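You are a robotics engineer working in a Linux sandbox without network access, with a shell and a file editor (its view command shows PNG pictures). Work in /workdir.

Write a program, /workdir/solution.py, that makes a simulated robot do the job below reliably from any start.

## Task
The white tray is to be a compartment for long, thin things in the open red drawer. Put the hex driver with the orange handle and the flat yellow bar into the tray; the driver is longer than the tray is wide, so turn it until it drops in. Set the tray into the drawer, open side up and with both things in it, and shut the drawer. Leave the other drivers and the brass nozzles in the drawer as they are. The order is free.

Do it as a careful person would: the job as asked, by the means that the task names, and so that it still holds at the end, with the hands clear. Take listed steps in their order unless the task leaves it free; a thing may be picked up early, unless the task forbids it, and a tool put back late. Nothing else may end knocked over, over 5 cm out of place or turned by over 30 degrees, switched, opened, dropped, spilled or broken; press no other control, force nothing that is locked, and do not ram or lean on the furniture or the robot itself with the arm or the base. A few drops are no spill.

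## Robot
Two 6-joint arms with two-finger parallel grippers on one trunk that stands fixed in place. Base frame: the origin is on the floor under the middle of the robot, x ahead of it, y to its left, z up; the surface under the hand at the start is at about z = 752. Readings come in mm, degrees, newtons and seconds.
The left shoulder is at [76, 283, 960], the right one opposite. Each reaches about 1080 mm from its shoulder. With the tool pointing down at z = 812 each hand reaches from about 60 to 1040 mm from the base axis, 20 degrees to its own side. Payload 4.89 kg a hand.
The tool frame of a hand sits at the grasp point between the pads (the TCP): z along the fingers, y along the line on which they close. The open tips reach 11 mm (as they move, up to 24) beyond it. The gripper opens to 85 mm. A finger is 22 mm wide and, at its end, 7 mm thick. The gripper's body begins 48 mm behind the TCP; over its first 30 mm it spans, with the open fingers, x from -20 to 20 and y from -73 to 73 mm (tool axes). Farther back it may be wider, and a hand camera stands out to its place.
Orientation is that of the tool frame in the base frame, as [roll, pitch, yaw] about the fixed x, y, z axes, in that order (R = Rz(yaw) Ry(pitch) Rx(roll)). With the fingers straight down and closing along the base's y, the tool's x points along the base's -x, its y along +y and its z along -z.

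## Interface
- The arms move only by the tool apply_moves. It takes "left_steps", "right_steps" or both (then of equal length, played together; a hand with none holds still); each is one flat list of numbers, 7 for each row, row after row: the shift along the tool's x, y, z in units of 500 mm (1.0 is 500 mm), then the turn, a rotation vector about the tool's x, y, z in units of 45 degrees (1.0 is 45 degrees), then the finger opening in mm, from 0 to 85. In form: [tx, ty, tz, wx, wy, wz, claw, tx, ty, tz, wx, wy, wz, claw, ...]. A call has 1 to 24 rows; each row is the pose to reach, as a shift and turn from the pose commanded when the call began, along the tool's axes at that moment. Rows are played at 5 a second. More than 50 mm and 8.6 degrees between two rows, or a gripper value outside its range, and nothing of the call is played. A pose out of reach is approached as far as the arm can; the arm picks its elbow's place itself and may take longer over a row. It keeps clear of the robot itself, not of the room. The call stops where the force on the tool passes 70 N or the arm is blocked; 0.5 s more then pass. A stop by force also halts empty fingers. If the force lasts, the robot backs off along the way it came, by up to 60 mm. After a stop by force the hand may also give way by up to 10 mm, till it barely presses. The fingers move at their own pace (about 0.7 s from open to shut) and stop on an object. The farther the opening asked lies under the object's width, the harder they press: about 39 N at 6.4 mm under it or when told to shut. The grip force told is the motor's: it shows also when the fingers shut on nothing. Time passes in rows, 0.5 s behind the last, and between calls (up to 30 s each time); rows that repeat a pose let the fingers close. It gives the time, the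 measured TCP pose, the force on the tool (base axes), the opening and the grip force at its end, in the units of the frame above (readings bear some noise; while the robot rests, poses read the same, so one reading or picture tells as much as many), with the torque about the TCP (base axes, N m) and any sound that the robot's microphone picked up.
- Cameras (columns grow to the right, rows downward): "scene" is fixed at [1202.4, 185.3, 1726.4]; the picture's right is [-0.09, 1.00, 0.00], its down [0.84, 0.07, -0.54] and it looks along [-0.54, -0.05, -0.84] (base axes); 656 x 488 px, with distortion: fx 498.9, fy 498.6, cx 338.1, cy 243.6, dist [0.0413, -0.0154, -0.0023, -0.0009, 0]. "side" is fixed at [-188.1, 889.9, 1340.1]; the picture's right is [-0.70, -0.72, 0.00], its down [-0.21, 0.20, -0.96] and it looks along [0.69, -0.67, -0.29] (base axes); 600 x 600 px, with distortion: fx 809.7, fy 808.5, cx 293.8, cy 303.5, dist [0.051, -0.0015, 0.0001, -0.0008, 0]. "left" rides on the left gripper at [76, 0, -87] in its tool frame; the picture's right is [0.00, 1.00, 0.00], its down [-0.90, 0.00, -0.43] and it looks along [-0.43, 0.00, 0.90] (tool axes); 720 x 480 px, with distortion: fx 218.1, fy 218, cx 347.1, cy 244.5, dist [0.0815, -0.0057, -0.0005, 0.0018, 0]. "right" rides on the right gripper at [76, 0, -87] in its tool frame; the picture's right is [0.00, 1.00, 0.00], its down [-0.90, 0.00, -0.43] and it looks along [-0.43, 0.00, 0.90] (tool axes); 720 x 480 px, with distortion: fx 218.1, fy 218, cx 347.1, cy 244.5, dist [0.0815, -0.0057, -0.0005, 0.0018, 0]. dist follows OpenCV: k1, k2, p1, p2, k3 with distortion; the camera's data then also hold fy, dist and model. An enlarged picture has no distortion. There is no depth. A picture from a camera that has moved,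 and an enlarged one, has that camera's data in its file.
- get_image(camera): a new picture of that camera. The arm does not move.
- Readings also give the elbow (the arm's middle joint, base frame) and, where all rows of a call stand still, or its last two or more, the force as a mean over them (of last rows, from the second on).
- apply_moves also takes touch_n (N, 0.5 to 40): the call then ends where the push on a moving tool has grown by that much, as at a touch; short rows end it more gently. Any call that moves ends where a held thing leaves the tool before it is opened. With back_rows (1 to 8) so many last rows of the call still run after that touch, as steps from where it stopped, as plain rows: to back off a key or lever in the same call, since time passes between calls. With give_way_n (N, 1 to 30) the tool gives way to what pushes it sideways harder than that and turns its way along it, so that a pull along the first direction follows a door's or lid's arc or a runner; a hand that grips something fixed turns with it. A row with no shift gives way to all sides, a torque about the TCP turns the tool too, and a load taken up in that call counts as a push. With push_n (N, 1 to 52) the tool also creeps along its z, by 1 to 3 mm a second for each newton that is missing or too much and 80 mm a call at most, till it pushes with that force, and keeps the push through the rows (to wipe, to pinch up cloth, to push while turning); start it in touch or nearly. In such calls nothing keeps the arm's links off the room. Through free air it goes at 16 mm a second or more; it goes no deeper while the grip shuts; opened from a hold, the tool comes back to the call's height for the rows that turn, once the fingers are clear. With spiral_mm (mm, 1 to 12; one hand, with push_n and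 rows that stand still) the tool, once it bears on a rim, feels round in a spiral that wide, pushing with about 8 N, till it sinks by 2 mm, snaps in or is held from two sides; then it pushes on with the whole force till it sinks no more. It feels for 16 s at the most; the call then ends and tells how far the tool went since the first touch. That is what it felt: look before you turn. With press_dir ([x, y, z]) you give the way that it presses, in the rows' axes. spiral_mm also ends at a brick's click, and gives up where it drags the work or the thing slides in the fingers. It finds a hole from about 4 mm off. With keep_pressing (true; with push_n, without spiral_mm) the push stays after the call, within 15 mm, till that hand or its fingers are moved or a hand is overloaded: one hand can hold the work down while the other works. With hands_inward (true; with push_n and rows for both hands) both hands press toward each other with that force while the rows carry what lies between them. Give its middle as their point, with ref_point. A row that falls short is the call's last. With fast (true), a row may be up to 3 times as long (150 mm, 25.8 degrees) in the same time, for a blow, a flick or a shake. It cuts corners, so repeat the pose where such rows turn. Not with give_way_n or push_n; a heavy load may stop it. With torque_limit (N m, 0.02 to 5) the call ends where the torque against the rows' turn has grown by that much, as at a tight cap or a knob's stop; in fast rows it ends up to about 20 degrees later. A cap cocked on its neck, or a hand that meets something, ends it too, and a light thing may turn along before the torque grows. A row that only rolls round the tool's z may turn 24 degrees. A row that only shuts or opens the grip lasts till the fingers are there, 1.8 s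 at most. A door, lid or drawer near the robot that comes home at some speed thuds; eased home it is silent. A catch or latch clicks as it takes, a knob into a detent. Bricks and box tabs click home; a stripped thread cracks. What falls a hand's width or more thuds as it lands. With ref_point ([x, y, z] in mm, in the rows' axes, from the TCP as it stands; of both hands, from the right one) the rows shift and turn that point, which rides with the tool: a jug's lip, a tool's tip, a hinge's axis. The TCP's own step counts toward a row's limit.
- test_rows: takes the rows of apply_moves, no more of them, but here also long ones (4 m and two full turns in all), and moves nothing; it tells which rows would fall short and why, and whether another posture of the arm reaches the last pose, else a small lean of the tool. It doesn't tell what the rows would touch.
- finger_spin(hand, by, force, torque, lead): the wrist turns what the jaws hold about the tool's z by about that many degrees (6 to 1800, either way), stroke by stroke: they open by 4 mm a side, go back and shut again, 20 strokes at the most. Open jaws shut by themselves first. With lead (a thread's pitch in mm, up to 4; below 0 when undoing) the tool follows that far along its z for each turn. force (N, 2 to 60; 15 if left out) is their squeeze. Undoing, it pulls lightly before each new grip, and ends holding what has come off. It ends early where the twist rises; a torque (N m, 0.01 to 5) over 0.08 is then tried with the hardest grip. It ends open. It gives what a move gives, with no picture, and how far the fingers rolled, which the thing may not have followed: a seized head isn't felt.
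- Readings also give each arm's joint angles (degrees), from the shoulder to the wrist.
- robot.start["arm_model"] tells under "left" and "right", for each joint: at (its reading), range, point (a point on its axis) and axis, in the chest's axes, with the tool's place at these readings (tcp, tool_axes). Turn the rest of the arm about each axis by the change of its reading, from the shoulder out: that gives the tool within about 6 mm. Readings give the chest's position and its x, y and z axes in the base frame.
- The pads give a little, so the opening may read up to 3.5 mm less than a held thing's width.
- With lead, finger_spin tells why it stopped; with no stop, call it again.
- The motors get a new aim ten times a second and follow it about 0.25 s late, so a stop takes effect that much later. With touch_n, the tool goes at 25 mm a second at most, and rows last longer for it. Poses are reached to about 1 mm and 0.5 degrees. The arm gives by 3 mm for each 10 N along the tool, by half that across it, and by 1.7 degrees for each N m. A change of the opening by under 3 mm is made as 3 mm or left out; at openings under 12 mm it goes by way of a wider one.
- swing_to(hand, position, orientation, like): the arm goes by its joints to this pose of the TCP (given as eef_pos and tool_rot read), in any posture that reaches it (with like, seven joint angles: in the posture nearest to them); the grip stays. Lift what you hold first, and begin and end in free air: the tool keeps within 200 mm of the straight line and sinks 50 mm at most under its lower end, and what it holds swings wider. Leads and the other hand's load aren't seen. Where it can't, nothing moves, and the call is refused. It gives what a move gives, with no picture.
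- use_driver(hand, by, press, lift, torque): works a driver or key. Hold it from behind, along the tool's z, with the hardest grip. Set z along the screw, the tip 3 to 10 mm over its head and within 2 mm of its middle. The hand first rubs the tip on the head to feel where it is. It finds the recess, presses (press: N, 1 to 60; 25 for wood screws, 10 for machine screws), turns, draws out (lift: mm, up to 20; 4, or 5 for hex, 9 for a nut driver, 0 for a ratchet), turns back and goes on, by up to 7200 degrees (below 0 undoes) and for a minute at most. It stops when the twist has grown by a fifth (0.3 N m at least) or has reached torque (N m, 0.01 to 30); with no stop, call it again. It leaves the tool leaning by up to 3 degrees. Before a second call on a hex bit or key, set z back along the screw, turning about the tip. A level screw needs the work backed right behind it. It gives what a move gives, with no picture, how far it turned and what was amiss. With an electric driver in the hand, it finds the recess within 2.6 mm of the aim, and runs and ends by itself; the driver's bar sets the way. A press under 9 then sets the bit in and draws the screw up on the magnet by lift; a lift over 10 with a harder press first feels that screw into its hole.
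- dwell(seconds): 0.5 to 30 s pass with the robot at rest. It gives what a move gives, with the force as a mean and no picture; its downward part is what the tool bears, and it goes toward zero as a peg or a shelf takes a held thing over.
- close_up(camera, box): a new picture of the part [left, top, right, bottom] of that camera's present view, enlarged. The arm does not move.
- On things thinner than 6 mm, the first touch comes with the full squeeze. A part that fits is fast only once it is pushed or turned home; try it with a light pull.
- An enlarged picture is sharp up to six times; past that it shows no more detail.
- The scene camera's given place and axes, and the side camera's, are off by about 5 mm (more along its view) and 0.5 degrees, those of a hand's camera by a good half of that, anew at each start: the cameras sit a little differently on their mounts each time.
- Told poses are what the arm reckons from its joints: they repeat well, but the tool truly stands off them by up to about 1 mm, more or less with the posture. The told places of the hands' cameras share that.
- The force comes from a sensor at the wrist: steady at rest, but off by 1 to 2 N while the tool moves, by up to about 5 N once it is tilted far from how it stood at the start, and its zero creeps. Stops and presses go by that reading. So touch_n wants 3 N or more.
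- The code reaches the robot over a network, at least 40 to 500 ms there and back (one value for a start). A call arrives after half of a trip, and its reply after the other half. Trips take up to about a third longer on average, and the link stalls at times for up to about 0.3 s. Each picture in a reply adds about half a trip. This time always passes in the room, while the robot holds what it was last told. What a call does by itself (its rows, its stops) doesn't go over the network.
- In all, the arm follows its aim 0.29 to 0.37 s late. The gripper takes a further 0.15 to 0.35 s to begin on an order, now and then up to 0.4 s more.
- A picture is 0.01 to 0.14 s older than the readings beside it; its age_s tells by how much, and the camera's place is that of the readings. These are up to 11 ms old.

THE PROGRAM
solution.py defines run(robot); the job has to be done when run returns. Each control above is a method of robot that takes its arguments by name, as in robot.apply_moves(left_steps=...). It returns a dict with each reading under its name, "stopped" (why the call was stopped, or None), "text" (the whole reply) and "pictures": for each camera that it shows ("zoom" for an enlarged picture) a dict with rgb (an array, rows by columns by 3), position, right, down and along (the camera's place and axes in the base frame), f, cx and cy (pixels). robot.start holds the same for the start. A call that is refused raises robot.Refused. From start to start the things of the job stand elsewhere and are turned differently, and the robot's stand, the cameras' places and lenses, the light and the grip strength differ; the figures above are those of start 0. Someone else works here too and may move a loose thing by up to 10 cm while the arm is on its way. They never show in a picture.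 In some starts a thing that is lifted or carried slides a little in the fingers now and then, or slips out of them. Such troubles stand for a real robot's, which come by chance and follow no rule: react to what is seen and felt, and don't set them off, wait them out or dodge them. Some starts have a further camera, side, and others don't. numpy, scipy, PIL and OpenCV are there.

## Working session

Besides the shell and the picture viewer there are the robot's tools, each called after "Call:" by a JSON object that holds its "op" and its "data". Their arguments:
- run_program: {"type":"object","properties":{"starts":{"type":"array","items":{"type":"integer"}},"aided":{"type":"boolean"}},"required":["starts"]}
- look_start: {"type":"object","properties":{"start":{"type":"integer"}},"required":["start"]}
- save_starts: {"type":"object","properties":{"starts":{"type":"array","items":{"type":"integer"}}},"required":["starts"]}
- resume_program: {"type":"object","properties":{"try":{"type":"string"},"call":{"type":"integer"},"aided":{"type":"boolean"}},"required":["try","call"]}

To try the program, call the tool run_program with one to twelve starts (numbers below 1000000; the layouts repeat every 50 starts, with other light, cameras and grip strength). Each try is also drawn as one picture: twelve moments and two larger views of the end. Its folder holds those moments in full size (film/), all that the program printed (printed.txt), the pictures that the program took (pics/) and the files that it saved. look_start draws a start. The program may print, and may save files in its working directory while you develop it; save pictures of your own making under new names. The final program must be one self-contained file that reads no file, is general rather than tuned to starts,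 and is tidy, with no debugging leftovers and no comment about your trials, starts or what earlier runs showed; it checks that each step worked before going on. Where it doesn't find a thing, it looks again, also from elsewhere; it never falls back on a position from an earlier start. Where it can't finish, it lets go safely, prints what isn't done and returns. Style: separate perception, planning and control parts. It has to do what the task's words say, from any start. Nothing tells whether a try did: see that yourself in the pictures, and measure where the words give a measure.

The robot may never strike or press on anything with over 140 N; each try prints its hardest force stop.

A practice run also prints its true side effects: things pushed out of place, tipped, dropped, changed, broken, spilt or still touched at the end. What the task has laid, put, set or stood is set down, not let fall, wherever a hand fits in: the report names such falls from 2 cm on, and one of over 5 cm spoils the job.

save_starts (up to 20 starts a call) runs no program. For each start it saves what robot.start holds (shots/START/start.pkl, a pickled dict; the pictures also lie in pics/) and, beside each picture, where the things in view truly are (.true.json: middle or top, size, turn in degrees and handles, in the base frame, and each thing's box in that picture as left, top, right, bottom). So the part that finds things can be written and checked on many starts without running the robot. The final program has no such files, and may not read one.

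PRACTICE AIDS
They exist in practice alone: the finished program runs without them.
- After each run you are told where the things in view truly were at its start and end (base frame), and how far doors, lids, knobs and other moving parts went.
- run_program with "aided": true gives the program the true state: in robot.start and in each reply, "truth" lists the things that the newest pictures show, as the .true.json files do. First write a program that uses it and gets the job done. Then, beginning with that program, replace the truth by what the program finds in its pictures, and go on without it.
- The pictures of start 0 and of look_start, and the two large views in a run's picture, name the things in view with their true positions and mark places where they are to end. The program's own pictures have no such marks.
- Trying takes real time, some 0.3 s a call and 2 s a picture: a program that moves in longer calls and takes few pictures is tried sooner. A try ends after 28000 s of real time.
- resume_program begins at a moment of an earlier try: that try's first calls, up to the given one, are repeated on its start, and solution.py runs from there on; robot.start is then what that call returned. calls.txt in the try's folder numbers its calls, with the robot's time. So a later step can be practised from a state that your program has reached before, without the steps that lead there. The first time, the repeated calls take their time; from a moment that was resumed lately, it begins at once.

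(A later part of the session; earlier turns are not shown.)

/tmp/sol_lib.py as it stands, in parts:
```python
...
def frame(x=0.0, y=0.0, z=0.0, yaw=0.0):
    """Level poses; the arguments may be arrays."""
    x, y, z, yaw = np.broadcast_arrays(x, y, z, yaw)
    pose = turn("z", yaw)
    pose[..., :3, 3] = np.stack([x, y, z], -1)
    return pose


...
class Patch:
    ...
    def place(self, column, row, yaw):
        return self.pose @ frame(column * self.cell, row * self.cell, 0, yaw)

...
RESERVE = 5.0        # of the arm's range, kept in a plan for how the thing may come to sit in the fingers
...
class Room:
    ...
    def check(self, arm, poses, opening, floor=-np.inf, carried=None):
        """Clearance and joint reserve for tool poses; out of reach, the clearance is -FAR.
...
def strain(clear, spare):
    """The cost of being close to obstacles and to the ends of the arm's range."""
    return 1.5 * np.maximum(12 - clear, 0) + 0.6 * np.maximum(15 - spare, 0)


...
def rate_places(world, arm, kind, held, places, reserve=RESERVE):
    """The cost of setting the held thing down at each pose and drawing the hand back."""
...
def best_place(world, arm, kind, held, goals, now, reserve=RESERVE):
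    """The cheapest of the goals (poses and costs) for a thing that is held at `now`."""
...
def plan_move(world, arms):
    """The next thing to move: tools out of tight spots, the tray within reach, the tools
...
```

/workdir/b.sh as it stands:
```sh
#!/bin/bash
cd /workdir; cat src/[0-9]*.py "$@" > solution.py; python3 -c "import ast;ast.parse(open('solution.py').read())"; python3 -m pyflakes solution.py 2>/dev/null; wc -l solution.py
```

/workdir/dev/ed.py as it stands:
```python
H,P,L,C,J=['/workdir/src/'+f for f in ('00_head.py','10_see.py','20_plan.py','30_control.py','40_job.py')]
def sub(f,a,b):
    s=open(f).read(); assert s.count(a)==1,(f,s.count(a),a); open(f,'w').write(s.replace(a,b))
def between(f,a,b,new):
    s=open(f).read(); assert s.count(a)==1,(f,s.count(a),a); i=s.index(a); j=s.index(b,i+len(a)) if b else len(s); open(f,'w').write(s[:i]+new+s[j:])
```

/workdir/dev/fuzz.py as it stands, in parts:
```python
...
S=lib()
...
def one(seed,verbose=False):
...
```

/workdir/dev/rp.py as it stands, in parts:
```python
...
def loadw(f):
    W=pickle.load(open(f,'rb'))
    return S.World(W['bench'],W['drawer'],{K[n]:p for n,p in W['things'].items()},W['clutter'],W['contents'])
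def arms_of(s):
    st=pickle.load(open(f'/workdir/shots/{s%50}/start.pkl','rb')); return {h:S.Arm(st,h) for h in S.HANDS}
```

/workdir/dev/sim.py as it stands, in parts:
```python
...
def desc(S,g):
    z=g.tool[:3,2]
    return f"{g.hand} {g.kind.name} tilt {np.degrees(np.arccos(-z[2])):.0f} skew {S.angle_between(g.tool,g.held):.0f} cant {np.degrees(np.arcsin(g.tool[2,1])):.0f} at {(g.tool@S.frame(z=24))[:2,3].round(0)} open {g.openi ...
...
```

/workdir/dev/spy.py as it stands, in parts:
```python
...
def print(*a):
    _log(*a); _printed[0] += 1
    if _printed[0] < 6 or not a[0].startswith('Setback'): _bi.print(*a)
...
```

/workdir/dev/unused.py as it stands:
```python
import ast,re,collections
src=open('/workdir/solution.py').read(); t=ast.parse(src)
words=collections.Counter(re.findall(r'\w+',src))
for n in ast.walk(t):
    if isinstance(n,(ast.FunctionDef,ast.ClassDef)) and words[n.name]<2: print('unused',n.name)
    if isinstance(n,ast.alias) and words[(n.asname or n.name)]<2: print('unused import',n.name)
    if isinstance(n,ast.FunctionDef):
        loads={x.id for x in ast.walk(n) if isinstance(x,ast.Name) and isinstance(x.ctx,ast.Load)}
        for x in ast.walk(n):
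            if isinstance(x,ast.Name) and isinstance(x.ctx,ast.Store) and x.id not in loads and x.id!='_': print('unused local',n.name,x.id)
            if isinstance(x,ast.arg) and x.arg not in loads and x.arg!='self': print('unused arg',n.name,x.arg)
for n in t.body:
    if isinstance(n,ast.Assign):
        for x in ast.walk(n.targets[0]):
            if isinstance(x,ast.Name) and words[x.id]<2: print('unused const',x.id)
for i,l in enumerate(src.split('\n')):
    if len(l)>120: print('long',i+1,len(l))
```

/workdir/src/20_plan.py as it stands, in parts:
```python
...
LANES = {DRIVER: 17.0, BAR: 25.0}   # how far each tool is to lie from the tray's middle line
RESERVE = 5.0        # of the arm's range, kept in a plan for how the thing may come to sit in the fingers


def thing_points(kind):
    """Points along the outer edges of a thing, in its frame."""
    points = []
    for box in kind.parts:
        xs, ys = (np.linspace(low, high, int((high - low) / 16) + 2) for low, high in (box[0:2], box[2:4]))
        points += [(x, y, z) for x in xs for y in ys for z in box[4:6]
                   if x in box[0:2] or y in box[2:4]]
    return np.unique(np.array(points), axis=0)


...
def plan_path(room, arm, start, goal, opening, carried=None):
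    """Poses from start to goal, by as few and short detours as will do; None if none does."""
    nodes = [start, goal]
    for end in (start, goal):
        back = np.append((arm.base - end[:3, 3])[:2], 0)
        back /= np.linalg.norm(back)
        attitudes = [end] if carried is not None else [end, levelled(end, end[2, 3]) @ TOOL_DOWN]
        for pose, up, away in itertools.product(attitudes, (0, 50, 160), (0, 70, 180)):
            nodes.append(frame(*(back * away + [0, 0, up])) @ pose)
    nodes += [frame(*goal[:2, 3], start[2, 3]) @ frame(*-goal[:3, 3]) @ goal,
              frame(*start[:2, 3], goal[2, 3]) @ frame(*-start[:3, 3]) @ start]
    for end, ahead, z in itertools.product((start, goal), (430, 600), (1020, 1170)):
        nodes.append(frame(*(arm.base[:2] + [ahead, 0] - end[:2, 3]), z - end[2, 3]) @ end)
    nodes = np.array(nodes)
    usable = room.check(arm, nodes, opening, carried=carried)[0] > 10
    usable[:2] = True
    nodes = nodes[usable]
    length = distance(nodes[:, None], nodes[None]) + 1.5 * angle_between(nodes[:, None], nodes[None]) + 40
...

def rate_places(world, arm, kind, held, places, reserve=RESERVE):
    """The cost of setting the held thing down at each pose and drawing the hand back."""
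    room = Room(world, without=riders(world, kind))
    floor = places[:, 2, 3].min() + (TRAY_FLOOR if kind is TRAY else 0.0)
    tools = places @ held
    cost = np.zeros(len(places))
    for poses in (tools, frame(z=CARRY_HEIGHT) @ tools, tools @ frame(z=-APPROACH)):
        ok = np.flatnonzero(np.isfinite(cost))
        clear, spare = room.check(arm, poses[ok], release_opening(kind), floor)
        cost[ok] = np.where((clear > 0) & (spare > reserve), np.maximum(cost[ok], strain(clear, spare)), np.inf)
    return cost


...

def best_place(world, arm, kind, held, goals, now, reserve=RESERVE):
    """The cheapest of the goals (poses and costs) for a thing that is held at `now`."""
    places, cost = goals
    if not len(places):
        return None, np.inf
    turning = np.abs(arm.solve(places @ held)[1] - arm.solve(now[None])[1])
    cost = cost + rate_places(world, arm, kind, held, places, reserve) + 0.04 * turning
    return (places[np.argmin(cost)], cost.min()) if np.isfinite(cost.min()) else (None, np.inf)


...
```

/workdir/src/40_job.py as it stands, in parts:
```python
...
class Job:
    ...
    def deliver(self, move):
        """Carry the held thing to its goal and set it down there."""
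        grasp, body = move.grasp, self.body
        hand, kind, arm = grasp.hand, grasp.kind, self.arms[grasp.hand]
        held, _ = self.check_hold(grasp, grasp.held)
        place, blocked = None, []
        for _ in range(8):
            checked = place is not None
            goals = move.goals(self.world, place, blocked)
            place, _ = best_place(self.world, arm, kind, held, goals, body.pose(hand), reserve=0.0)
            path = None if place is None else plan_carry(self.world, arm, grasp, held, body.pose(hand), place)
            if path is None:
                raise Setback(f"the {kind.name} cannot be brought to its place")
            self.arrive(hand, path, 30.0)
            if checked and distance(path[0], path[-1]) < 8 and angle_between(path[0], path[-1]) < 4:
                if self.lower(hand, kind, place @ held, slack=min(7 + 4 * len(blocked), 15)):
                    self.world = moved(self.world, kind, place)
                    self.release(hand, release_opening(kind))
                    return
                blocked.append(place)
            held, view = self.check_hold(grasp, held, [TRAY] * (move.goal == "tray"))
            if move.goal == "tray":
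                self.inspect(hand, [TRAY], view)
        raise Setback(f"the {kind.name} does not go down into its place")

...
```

```bash
cd /workdir/dev; export PYTHONPATH=.:$PYTHONPATH; nproc; uptime; cat > t44.py <<'E'
import fuzz, sys
from fuzz import *
orig=S.plan_path
def pp(room,arm,start,goal,opening,carried=None):
    r=orig(room,arm,start,goal,opening,carried)
    if r is None:
        print('no path',start[:3,3],goal[:3,3],opening,room.check(arm,np.array([start,goal]),opening,carried=carried), room.check(arm,np.array([start,goal]),24.)); print(start.round(2).tolist()); raise SystemExit
    return r
S.plan_path=pp
one(int(sys.argv[1]),True)
E
time python t44.py 410
```

```text
2
 17:12:29 up  4:50,  0 users,  load average: 1.35, 1.86, 1.88
no path [861.   1. 989.] [ 340. -600. 1150.] 85.0 (array([ 1., 40.]), array([20., 21.])) (array([11., 40.]), array([20., 21.]))
[[0.73, 0.66, 0.16, 860.91], [0.64, -0.75, 0.14, 1.33], [0.22, -0.0, -0.98, 988.79], [0.0, 0.0, 0.0, 1.0]]
real	0m10.671s
user	0m10.356s
sys	0m0.311s
```

```bash
cd /workdir/dev; export PYTHONPATH=.:$PYTHONPATH; cat > t44.py <<'E'
import fuzz, sys
from fuzz import *
orig=S.plan_path
def pp(room,arm,start,goal,opening,carried=None):
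    r=orig(room,arm,start,goal,opening,carried)
    if r is None:
        print('no path',start[:3,3],goal[:3,3],opening,room.check(arm,np.array([start,goal]),opening,carried=carried), room.check(arm,np.array([start,goal]),24.)); print(start.round(2).tolist())
        back=np.append((arm.base-start[:3,3])[:2],0); back/=np.linalg.norm(back)
        for name,d in dict(back=back,up=np.array([0,0,1.]),left=np.array([0,1.,0]),mx=np.array([-1.,0,0]),toolz=-start[:3,2]).items():
            P=np.array([S.frame(*(d*t))@start for t in range(0,200,15)])
            print(name,room.check(arm,P,opening)[0],room.check(arm,P,24.)[0])
        print(orig(room,arm,start,goal,24.) is not None)
        raise SystemExit
    return r
S.plan_path=pp
one(int(sys.argv[1]),True)
E
time python t44.py 410
```

```text
no path [861.   1. 989.] [ 340. -600. 1150.] 85.0 (array([ 1., 40.]), array([20., 21.])) (array([11., 40.]), array([20., 21.]))
[[0.73, 0.66, 0.16, 860.91], [0.64, -0.75, 0.14, 1.33], [0.22, -0.0, -0.98, 988.79], [0.0, 0.0, 0.0, 1.0]]
back [ 1. -5. -7. -9. -6.  4. 18. 24. 33. 40. 40. 40. 40. 40.] [11.  4. -3. -2.  0.  8. 21. 34. 40. 40. 40. 40. 40. 40.]
up [  1.   1.   1.   1.   1.   1. -40. -40. -40. -40. -40. -40. -40. -40.] [ 11.  11.  11.  11.  11.  11. -40. -40. -40. -40. -40. -40. -40. -40.]
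left [  1.  16.  30.  27. -40. -40. -40. -40. -40. -40. -40. -40. -40. -40.] [ 11.  26.  30.  27. -40. -40. -40. -40. -40. -40. -40. -40. -40. -40.]
mx [ 1.  2.  3.  8. 19. 28. 39. 40. 40. 40. 40. 40. 40. 40.] [11. 11. 11. 16. 26. 36. 40. 40. 40. 40. 40. 40. 40. 40.]
toolz [  1.  -2.  -4.  -6.  -8.  -9.  -9.  -7.  -5.  -6. -40. -40. -40. -40.] [ 11.   9.   7.   5.   3.   2.   1.   1.   2.   3. -40. -40. -40. -40.]
False
real	0m11.709s
user	0m11.471s
sys	0m0.293s
```

```bash
cd /workdir/dev; export PYTHONPATH=.:$PYTHONPATH; python - <<'E'
from ed import *
sub(L,'''        for pose, up, away in itertools.product(attitudes, (0, 50, 160), (0, 70, 180)):
            nodes.append(frame(*(back * away + [0, 0, up])) @ pose)
''','''        aside = np.array([0 * back, 70 * back, 180 * back, (-110, 0, 0), (0, 45, 0), (0, -45, 0)])
        for pose, up, away in itertools.product(attitudes, (0, 50, 160), aside):
            nodes.append(frame(*away[:2], up) @ pose)
''')
sub(L,'''    """Points along the outer edges of a thing, in its frame."""''','''    """Points along the outer edges of a thing and all over its foot, in its frame."""''')
sub(L,'''                   if x in box[0:2] or y in box[2:4]]''','''                   if x in box[0:2] or y in box[2:4] or z == 0]''')
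sub(L,'''RESERVE = 5.0        # of the arm's range, kept in a plan for how the thing may come to sit in the fingers
''','''
# The least clearance and joint reserve at a place.  A plan keeps some of both for how the thing may come
# to sit in the fingers; once it is held, a little of the obstacles' margins may be used up.
LEAST_AS_PLANNED, LEAST_AS_HELD = (1.5, 5.0), (-1.5, 0.0)
''')
sub(L,"def rate_places(world, arm, kind, held, places, reserve=RESERVE):","def rate_places(world, arm, kind, held, places, least=LEAST_AS_PLANNED):")
sub(L,"np.where((clear > 0) & (spare > reserve), np.maximum(cost[ok], strain(clear, spare)), np.inf)","np.where((clear > least[0]) & (spare > least[1]), np.maximum(cost[ok], strain(clear, spare)), np.inf)")
sub(L,"def best_place(world, arm, kind, held, goals, now, reserve=RESERVE):","def best_place(world, arm, kind, held, goals, now, least=LEAST_AS_PLANNED):")
sub(L,"rate_places(world, arm, kind, held, places, reserve) +","rate_places(world, arm, kind, held, places, least) +")
sub(J,"body.pose(hand), reserve=0.0)","body.pose(hand), LEAST_AS_HELD)")
E
python unused.py; python t44.py 410; cat > t45.py <<'E'
from rp import *
from sim import desc
import time
arms=arms_of(753)
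for n in ('012','027','109'):
    w=loadw(f'../runs/021_start753/w{n}.pkl'); t=time.time()
    m=S.plan_move(w,arms); print(m and (desc(S,m.grasp),m.goal,m.spots and m.spots[0][0][:3,3]),time.time()-t)
E
python t45.py
(nohup timeout 3000 python fuzz.py 400:560 > /tmp/f1.txt 2>&1 &) ; (nohup timeout 3000 python fuzz.py 10100:10260 > /tmp/f2.txt 2>&1 &)
```

```text
unused arg _desc arms
unused __getattr__
long 2008 152
long 2009 170
long 2031 183
long 2036 143
long 2037 133
long 2043 140
long 2044 195
long 2045 180
long 2047 128
long 2049 151
long 2050 170
long 2055 313
long 2059 121
long 2063 167
long 2068 138
410 bench [526.  17.] driver [353. 215.] -52 bar [ 114. -223.] -104 tray [331.  15.] 41 load  OK cpu 12
   left driver tilt 0 skew 0 cant 0 at [-24.   0.] open 37 bal 1 cost 5 -> tray [320.  27.]
   right bar tilt 12 skew 0 cant 0 at [-2.  0.] open 34 bal 1 cost 6 -> tray [349.  -4.]
   left tray tilt 0 skew 0 cant 0 at [ 0. 58.] open 21 bal 1 cost 8 -> drawer [-126.  127.]
('right driver tilt 12 skew 0 cant 0 at [-22.   0.] open 37 bal 1 cost 6', 'tray', None) 2.2772302627563477
('right tray tilt 12 skew 0 cant 0 at [ 2. 58.] open 21 bal 1 cost 16', 'bench', array([827.4, -33.2, 900. ])) 3.854004383087158
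('right tray tilt 12 skew 0 cant 0 at [ 2. 58.] open 21 bal 1 cost 16', 'bench', array([ 768.1, -133.6,  900. ])) 4.890709161758423
```

```bash
cd /workdir; ./b.sh dev/spy.py; python -c "import ast;ast.parse(open('solution.py').read())"
```

```text
2072 solution.py
```

Call:
{"op": "run_program", "data": {"starts": [753,803,812,825,861,878], "aided": true}}

```text
start 753: the program ran to its end; ended at 187 s after 83 calls; force stops 0; side effects: none; picture: runs/022_start753/film.png
truly, at the start (base frame, mm): hex driver middle [729.0, 203.0, 910.0], turned 75.0 degrees; white sorting tray top [908.0, -34.0, 903.0], turned -125.0 degrees; test bar middle [692.0, -287.0, 905.0], turned 85.0 degrees; sorting tray middle [908.0, -34.0, 911.0], turned -125.0 degrees; inside of the third island drawer top [544.0, -33.0, 752.0], turned -90.0 degrees; third island drawer middle [486.0, -33.0, 784.0], slid to 300.0 (shut 0.0, open 312.0); hex driver middle [597.0, 82.0, 762.0], turned -77.0 degrees; brass nozzle middle [498.0, -243.0, 762.0], turned -77.0 degrees; brass nozzle middle [497.0, -207.0, 762.0], turned -104.0 degrees; hex driver middle [406.0, 87.0, 762.0], turned -78.0 degrees; brass nozzle middle [498.0, -153.0, 762.0], turned -84.0 degrees; brass nozzle middle [499.0, -114.0, 762.0], turned -76.0 degrees; brass nozzle middle [498.0, -60.0, 762.0], turned -97.0 degrees
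truly, at the end (base frame, mm): hex driver middle [786.0, 73.0, 765.0], turned 102.0 degrees; test bar middle [828.0, 83.0, 760.0], turned 102.0 degrees; sorting tray middle [803.0, 79.0, 763.0], turned -78.0 degrees; third island drawer middle [786.0, -33.0, 784.0], slid to -0.0 (shut 0.0, open 312.0)
truly, parts that move: third island drawer slides from 0 (shut) to 312 (open) mm: 300 at the start, -0 to 300 on the way, -0 at the end; white printer gantry slides from -100 (shut) to 10 (open) mm: -0 at the start, -0 to -0 on the way, -0 at the end; white printer model dial turns from 0 (shut) to 60 (open) degrees: -0 at the start, -0 to -0 on the way, -0 at the end; white printer bed carriage slides from -50 (shut) to 30 (open) mm: -0 at the start, -0 to -0 on the way, -0 at the end; third pull-out board slides from 0 (shut) to 300 (open) mm: 0 at the start, 0 to 0 on the way, 0 at the end; fourth island drawer slides from 0 (shut) to 312 (open) mm: 0 at the start, 0 to 0 on the way, 0 at the end; fourth pull-out board slides from 0 (shut) to 300 (open) mm: 0 at the start, 0 to 0 on the way, 0 at the end
Done: both things lie in the tray, the tray is in the drawer, and the drawer is shut.
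calls 83 time 187.1 cpu 30

start 803: the program ran to its end; ended at 223 s after 106 calls; force stops 0; side effects: none; picture: runs/022_start803/film.png
truly, at the start (base frame, mm): hex driver middle [729.0, 203.0, 910.0], turned 75.0 degrees; white sorting tray top [908.0, -34.0, 903.0], turned -125.0 degrees; test bar middle [692.0, -287.0, 905.0], turned 85.0 degrees; sorting tray middle [908.0, -34.0, 911.0], turned -125.0 degrees; inside of the third island drawer top [544.0, -33.0, 752.0], turned -90.0 degrees; third island drawer middle [486.0, -33.0, 784.0], slid to 300.0 (shut 0.0, open 312.0); hex driver middle [597.0, 82.0, 762.0], turned -77.0 degrees; brass nozzle middle [498.0, -243.0, 762.0], turned -77.0 degrees; printed cube middle [930.0, 226.0, 914.0], turned 0.0 degrees; brass nozzle middle [497.0, -207.0, 762.0], turned -104.0 degrees; brass nozzle middle [498.0, -153.0, 762.0], turned -84.0 degrees; brass nozzle middle [499.0, -114.0, 762.0], turned -76.0 degrees; hex driver middle [406.0, 87.0, 762.0], turned -78.0 degrees
truly, at the end (base frame, mm): hex driver middle [789.0, 79.0, 765.0], turned 103.0 degrees; test bar middle [830.0, 86.0, 760.0], turned 103.0 degrees; sorting tray middle [806.0, 82.0, 763.0], turned -77.0 degrees; third island drawer middle [786.0, -33.0, 784.0], slid to -0.0 (shut 0.0, open 312.0)
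truly, parts that move: third island drawer slides from 0 (shut) to 312 (open) mm: 300 at the start, -0 to 300 on the way, -0 at the end; white printer print head slides from -90 (shut) to 90 (open) mm: 0 at the start, 0 to 0 on the way, 0 at the end; white printer gantry slides from -100 (shut) to 10 (open) mm: -0 at the start, -0 to -0 on the way, -0 at the end; white printer model dial turns from 0 (shut) to 60 (open) degrees: -0 at the start, -0 to -0 on the way, -0 at the end; white printer bed carriage slides from -50 (shut) to 30 (open) mm: -0 at the start, -0 to -0 on the way, -0 at the end; third pull-out board slides from 0 (shut) to 300 (open) mm: 0 at the start, 0 to 0 on the way, 0 at the end; fourth island drawer slides from 0 (shut) to 312 (open) mm: 0 at the start, 0 to 0 on the way, 0 at the end; white printer home button slides from 0 (shut) to 3 (open) mm: -0 at the start, -0 to -0 on the way, -0 at the end
Done: both things lie in the tray, the tray is in the drawer, and the drawer is shut.
calls 106 time 223.4 cpu 34

start 812: the program ran to its end; ended at 226 s after 107 calls; force stops 0; side effects: none; picture: runs/022_start812/film.png
truly, at the start (base frame, mm): hex driver middle [849.0, 193.0, 910.0], turned -64.0 degrees; white sorting tray top [1011.0, 71.0, 903.0], turned 75.0 degrees; test bar middle [803.0, -222.0, 905.0], turned -95.0 degrees; sorting tray middle [1011.0, 71.0, 911.0], turned 75.0 degrees; inside of the third island drawer top [644.0, 17.0, 752.0], turned -90.0 degrees; third island drawer middle [586.0, 17.0, 784.0], slid to 300.0 (shut 0.0, open 312.0); hex driver middle [506.0, 137.0, 762.0], turned -78.0 degrees; hex driver middle [697.0, 132.0, 762.0], turned -77.0 degrees; brass nozzle middle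 [598.0, -10.0, 762.0], turned -97.0 degrees; brass nozzle middle [599.0, -64.0, 762.0], turned -76.0 degrees; brass nozzle middle [598.0, -193.0, 762.0], turned -77.0 degrees
truly, at the end (base frame, mm): hex driver middle [890.0, 105.0, 765.0], turned -78.0 degrees; test bar middle [932.0, 112.0, 760.0], turned -78.0 degrees; sorting tray middle [906.0, 107.0, 763.0], turned 102.0 degrees; third island drawer middle [886.0, 17.0, 784.0], slid to -0.0 (shut 0.0, open 312.0)
truly, parts that move: third island drawer slides from 0 (shut) to 312 (open) mm: 300 at the start, -0 to 300 on the way, -0 at the end; white printer model dial turns from 0 (shut) to 60 (open) degrees: -0 at the start, -0 to -0 on the way, -0 at the end; white printer print head slides from -90 (shut) to 90 (open) mm: 0 at the start, 0 to 0 on the way, 0 at the end; white printer gantry slides from -100 (shut) to 10 (open) mm: -0 at the start, -0 to -0 on the way, -0 at the end; white printer bed carriage slides from -50 (shut) to 30 (open) mm: -0 at the start, -0 to -0 on the way, -0 at the end; third pull-out board slides from 0 (shut) to 300 (open) mm: 0 at the start, 0 to 0 on the way, 0 at the end; white printer home button slides from 0 (shut) to 3 (open) mm: -0 at the start, -0 to -0 on the way, -0 at the end; fourth island drawer slides from 0 (shut) to 312 (open) mm: 0 at the start, 0 to 0 on the way, 0 at the end
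Setback: the fingers missed the bar.
Setback: the right hand did not get through (stopped in row 7 (right hand): the held thing left the tool; the commanded pose is now the measured one).
Done: both things lie in the tray, the tray is in the drawer, and the drawer is shut.
calls 107 time 225.5 cpu 35

start 825: the program ran to its end; ended at 207 s after 83 calls; force stops 0; side effects: none; picture: runs/022_start825/film.png
truly, at the start (base frame, mm): hex driver middle [817.0, -12.0, 910.0], turned -76.0 degrees; white sorting tray top [963.0, 13.0, 903.0], turned 62.0 degrees; test bar middle [773.0, -325.0, 905.0], turned -17.0 degrees; sorting tray middle [963.0, 13.0, 911.0], turned 62.0 degrees; inside of the third island drawer top [644.0, 17.0, 752.0], turned -90.0 degrees; third island drawer middle [586.0, 17.0, 784.0], slid to 300.0 (shut 0.0, open 312.0); hex driver middle [506.0, 137.0, 762.0], turned -78.0 degrees; brass nozzle middle [598.0, -193.0, 762.0], turned -77.0 degrees; brass nozzle middle [597.0, -157.0, 762.0], turned -104.0 degrees; brass nozzle middle [598.0, -103.0, 762.0], turned -84.0 degrees; hex driver middle [697.0, 132.0, 762.0], turned -77.0 degrees
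truly, at the end (base frame, mm): hex driver middle [889.0, 112.0, 765.0], turned -79.0 degrees; test bar middle [930.0, 118.0, 760.0], turned 102.0 degrees; sorting tray middle [905.0, 118.0, 763.0], turned 102.0 degrees; third island drawer middle [886.0, 17.0, 784.0], slid to -0.0 (shut 0.0, open 312.0)
truly, parts that move: third island drawer slides from 0 (shut) to 312 (open) mm: 300 at the start, -0 to 300 on the way, -0 at the end; white printer print head slides from -90 (shut) to 90 (open) mm: 0 at the start, 0 to 0 on the way, 0 at the end; white printer gantry slides from -100 (shut) to 10 (open) mm: -0 at the start, -0 to -0 on the way, -0 at the end; white printer model dial turns from 0 (shut) to 60 (open) degrees: -0 at the start, -0 to -0 on the way, -0 at the end; white printer bed carriage slides from -50 (shut) to 30 (open) mm: -0 at the start, -0 to -0 on the way, -0 at the end; third pull-out board slides from 0 (shut) to 300 (open) mm: 0 at the start, 0 to 0 on the way, 0 at the end; fourth island drawer slides from 0 (shut) to 312 (open) mm: 0 at the start, 0 to 0 on the way, 0 at the end; white printer home button slides from 0 (shut) to 3 (open) mm: -0 at the start, -0 to -0 on the way, -0 at the end
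Done: both things lie in the tray, the tray is in the drawer, and the drawer is shut.
calls 83 time 206.6 cpu 25

start 861: the program ran to its end; ended at 190 s after 82 calls; force stops 0; side effects: none; picture: runs/022_start861/film.png
truly, at the start (base frame, mm): hex driver middle [857.0, 376.0, 910.0], turned -52.0 degrees; white sorting tray top [1001.0, 72.0, 903.0], turned -86.0 degrees; test bar middle [812.0, -88.0, 905.0], turned 160.0 degrees; sorting tray middle [1001.0, 72.0, 911.0], turned -86.0 degrees; inside of the third island drawer top [594.0, -33.0, 752.0], turned -90.0 degrees; third island drawer middle [536.0, -33.0, 784.0], slid to 300.0 (shut 0.0, open 312.0); brass nozzle middle [547.0, -207.0, 762.0], turned -104.0 degrees; brass nozzle middle [548.0, -243.0, 762.0], turned -77.0 degrees; brass nozzle middle [548.0, -153.0, 762.0], turned -84.0 degrees; brass nozzle middle [549.0, -114.0, 762.0], turned -76.0 degrees; brass nozzle middle [548.0, -60.0, 762.0], turned -97.0 degrees; hex driver middle [456.0, 87.0, 762.0], turned -78.0 degrees; hex driver middle [647.0, 82.0, 762.0], turned -77.0 degrees
truly, at the end (base frame, mm): hex driver middle [837.0, 66.0, 765.0], turned -78.0 degrees; test bar middle [878.0, 75.0, 760.0], turned 102.0 degrees; sorting tray middle [854.0, 69.0, 763.0], turned -78.0 degrees; third island drawer middle [836.0, -33.0, 784.0], slid to -0.0 (shut 0.0, open 312.0)
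truly, parts that move: third island drawer slides from 0 (shut) to 312 (open) mm: 300 at the start, -0 to 300 on the way, -0 at the end; white printer gantry slides from -100 (shut) to 10 (open) mm: -0 at the start, -0 to -0 on the way, -0 at the end; white printer model dial turns from 0 (shut) to 60 (open) degrees: -0 at the start, -0 to -0 on the way, -0 at the end; white printer bed carriage slides from -50 (shut) to 30 (open) mm: -0 at the start, -0 to -0 on the way, -0 at the end; third pull-out board slides from 0 (shut) to 300 (open) mm: 0 at the start, 0 to 0 on the way, 0 at the end; second island drawer slides from 0 (shut) to 312 (open) mm: 0 at the start, 0 to 0 on the way, 0 at the end; second pull-out board slides from 0 (shut) to 300 (open) mm: 0 at the start, 0 to 0 on the way, 0 at the end
Done: both things lie in the tray, the tray is in the drawer, and the drawer is shut.
calls 82 time 189.8 cpu 24

start 878: the program ran to its end; ended at 283 s after 105 calls; force stops 0; side effects: none; picture: runs/022_start878/film.png
truly, at the start (base frame, mm): hex driver middle [727.0, 206.0, 910.0], turned 119.0 degrees; white sorting tray top [937.0, -151.0, 903.0], turned 16.0 degrees; test bar middle [725.0, -209.0, 905.0], turned 109.0 degrees; sorting tray middle [937.0, -151.0, 911.0], turned 16.0 degrees; inside of the third island drawer top [494.0, -133.0, 752.0], turned -90.0 degrees; third island drawer middle [436.0, -133.0, 784.0], slid to 300.0 (shut 0.0, open 312.0); white printer model dial middle [915.0, -375.0, 940.0], turned to -0.0 degrees (shut 0.0, open 60.0); brass nozzle middle [448.0, -343.0, 762.0], turned -77.0 degrees; brass nozzle middle [447.0, -307.0, 762.0], turned -104.0 degrees; brass nozzle middle [448.0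, -253.0, 762.0], turned -84.0 degrees; brass nozzle middle [449.0, -214.0, 762.0], turned -76.0 degrees; brass nozzle middle [448.0, -160.0, 762.0], turned -97.0 degrees; white printer gantry middle [958.0, -525.0, 1232.0], slid to -0.0 (shut -100.0, open 10.0); white printer build plate middle [973.0, -525.0, 1057.0], turned -90.0 degrees; white printer bed carriage middle [973.0, -525.0, 1021.0], slid to -0.0 (shut -50.0, open 30.0); hex driver middle [547.0, -18.0, 762.0], turned -77.0 degrees
truly, at the end (base frame, mm): hex driver middle [769.0, -25.0, 765.0], turned 102.0 degrees; test bar middle [728.0, -33.0, 760.0], turned -78.0 degrees; sorting tray middle [753.0, -26.0, 763.0], turned 102.0 degrees; third island drawer middle [736.0, -133.0, 784.0], slid to -0.0 (shut 0.0, open 312.0)
truly, parts that move: third island drawer slides from 0 (shut) to 312 (open) mm: 300 at the start, -0 to 300 on the way, -0 at the end; white printer model dial turns from 0 (shut) to 60 (open) degrees: -0 at the start, -0 to -0 on the way, -0 at the end; white printer gantry slides from -100 (shut) to 10 (open) mm: -0 at the start, -0 to -0 on the way, -0 at the end; white printer bed carriage slides from -50 (shut) to 30 (open) mm: -0 at the start, -0 to -0 on the way, -0 at the end; third pull-out board slides from 0 (shut) to 300 (open) mm: 0 at the start, 0 to 0 on the way, 0 at the end; second island drawer slides from 0 (shut) to 312 (open) mm: 0 at the start, 0 to 0 on the way, 0 at the end; second pull-out board slides from 0 (shut) to 300 (open) mm: 0 at the start, 0 to 0 on the way, 0 at the end
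Setback: the left hand did not get through (stopped in row 10 (left hand): the held thing left the tool; the commanded pose is now the measured one).
Setback: the right hand did not get through (stopped in row 4 (right hand): the held thing left the tool; the commanded pose is now the measured one).
Done: both things lie in the tray, the tray is in the drawer, and the drawer is shut.
calls 105 time 282.6 cpu 36
```

```bash
sleep 500; cat /tmp/f1.txt /tmp/f2.txt | cut -c1-200; ps aux | grep "fuzz.py" | grep -v timeout | head -3
```

```text
464 bench [676. -33.] driver [ 97. 271.] 173 bar [432.  57.] -6 tray [191. 125.] -131 load  FAILED cpu 13
   left driver tilt 0 skew 0 cant 0 at [-24.   0.] open 37 bal 1 cost 0 -> tray [180. 137.]
   left tray tilt 0 skew 0 cant 0 at [  0. -58.] open 21 bal 1 cost 8 -> bench [180. 120.]
   FAIL no move
10244 bench [676. -33.] bar [352.  72.] 59 tray [146.  57.] 105 driver [184.  62.] -72 load driver [ -5. -38.] -177 OK cpu 8
   right bar tilt 45 skew 24 cant 0 at [-8. -3.] open 54 bal 1 cost 63 -> tray [122.  50.]
   left tray tilt 0 skew 0 cant 0 at [ 0. 58.] open 21 bal 1 cost 18
   Setback: the tray cannot be taken as planned.
   left tray tilt 0 skew 0 cant 0 at [ 0. 58.] open 13 bal 1 cost 21 -> drawer [-126.  127.]
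ok 160 of 160 cpu 5.9 moves [ 0 65 54 26 13  2]
agent     7400  0.0  0.0   4320  2664 ?        S    17:32   0:00 grep fuzz.py
```

```bash
cd /workdir/dev; export PYTHONPATH=.:$PYTHONPATH; (nohup timeout 3000 python fuzz.py 600:760 > /tmp/f2.txt 2>&1 &); sleep 420; cat /tmp/f1.txt /tmp/f2.txt | cut -c1-200
```

```text
464 bench [676. -33.] driver [ 97. 271.] 173 bar [432.  57.] -6 tray [191. 125.] -131 load  FAILED cpu 13
   left driver tilt 0 skew 0 cant 0 at [-24.   0.] open 37 bal 1 cost 0 -> tray [180. 137.]
   left tray tilt 0 skew 0 cant 0 at [  0. -58.] open 21 bal 1 cost 8 -> bench [180. 120.]
   FAIL no move
```

```bash
sleep 560; cat /tmp/f1.txt /tmp/f2.txt | cut -c1-200; ps aux | grep "fuzz.py" | grep -v timeout | head -3
```

```text
464 bench [676. -33.] driver [ 97. 271.] 173 bar [432.  57.] -6 tray [191. 125.] -131 load  FAILED cpu 13
   left driver tilt 0 skew 0 cant 0 at [-24.   0.] open 37 bal 1 cost 0 -> tray [180. 137.]
   left tray tilt 0 skew 0 cant 0 at [  0. -58.] open 21 bal 1 cost 8 -> bench [180. 120.]
   FAIL no move
ok 159 of 160 cpu 9.4 moves [ 0  0  1 97 54  7  1]
704 bench [676. -33.] driver [114. 227.] 150 bar [354.  83.] -163 tray [210.  52.] 103 load  OK cpu 8
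   left driver tilt 12 skew 0 cant 0 at [-22.  -0.] open 37 bal 1 cost 7 -> tray [194.  47.]
   left bar tilt 45 skew 0 cant 0 at [8. 0.] open 34 bal 1 cost 38
   Setback: the bar cannot be taken as planned.
   left bar tilt 45 skew 12 cant 0 at [-6.  1.] open 43 bal 1 cost 41 -> tray [235.  58.]
   left tray tilt 12 skew 0 cant 0 at [-2. 58.] open 21 bal 1 cost 17 -> drawer [-126.  127.]
agent     7449  0.0  0.0   4320  2680 ?        S    17:49   0:00 grep fuzz.py
```

```bash
cd /workdir; ./b.sh; python dev/unused.py; grep -n -i -E "open\(|truth|pickle|debug|start [0-9]|trial|TODO|print\(" solution.py; python -c "import solution"; cp solution.py /workdir/dev/final_v1.py
```

```text
1979 solution.py
1407:def still_open(world, arms, relay):
1453:                yield relay and plan_tray_relay(world, arms, {}, lambda after: still_open(after, arms, relay))
1608:                print(f"Setback: {setback}.")
1925:                print(f"Setback: {setback}.")
1972:        print(f"Gave up: {trouble}. Not done: {'; '.join(job.unfinished())}.")
1974:        print("Done: both things lie in the tray, the tray is in the drawer, and the drawer is shut.")
1979:            print(f"Not parked: {trouble}.")
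```

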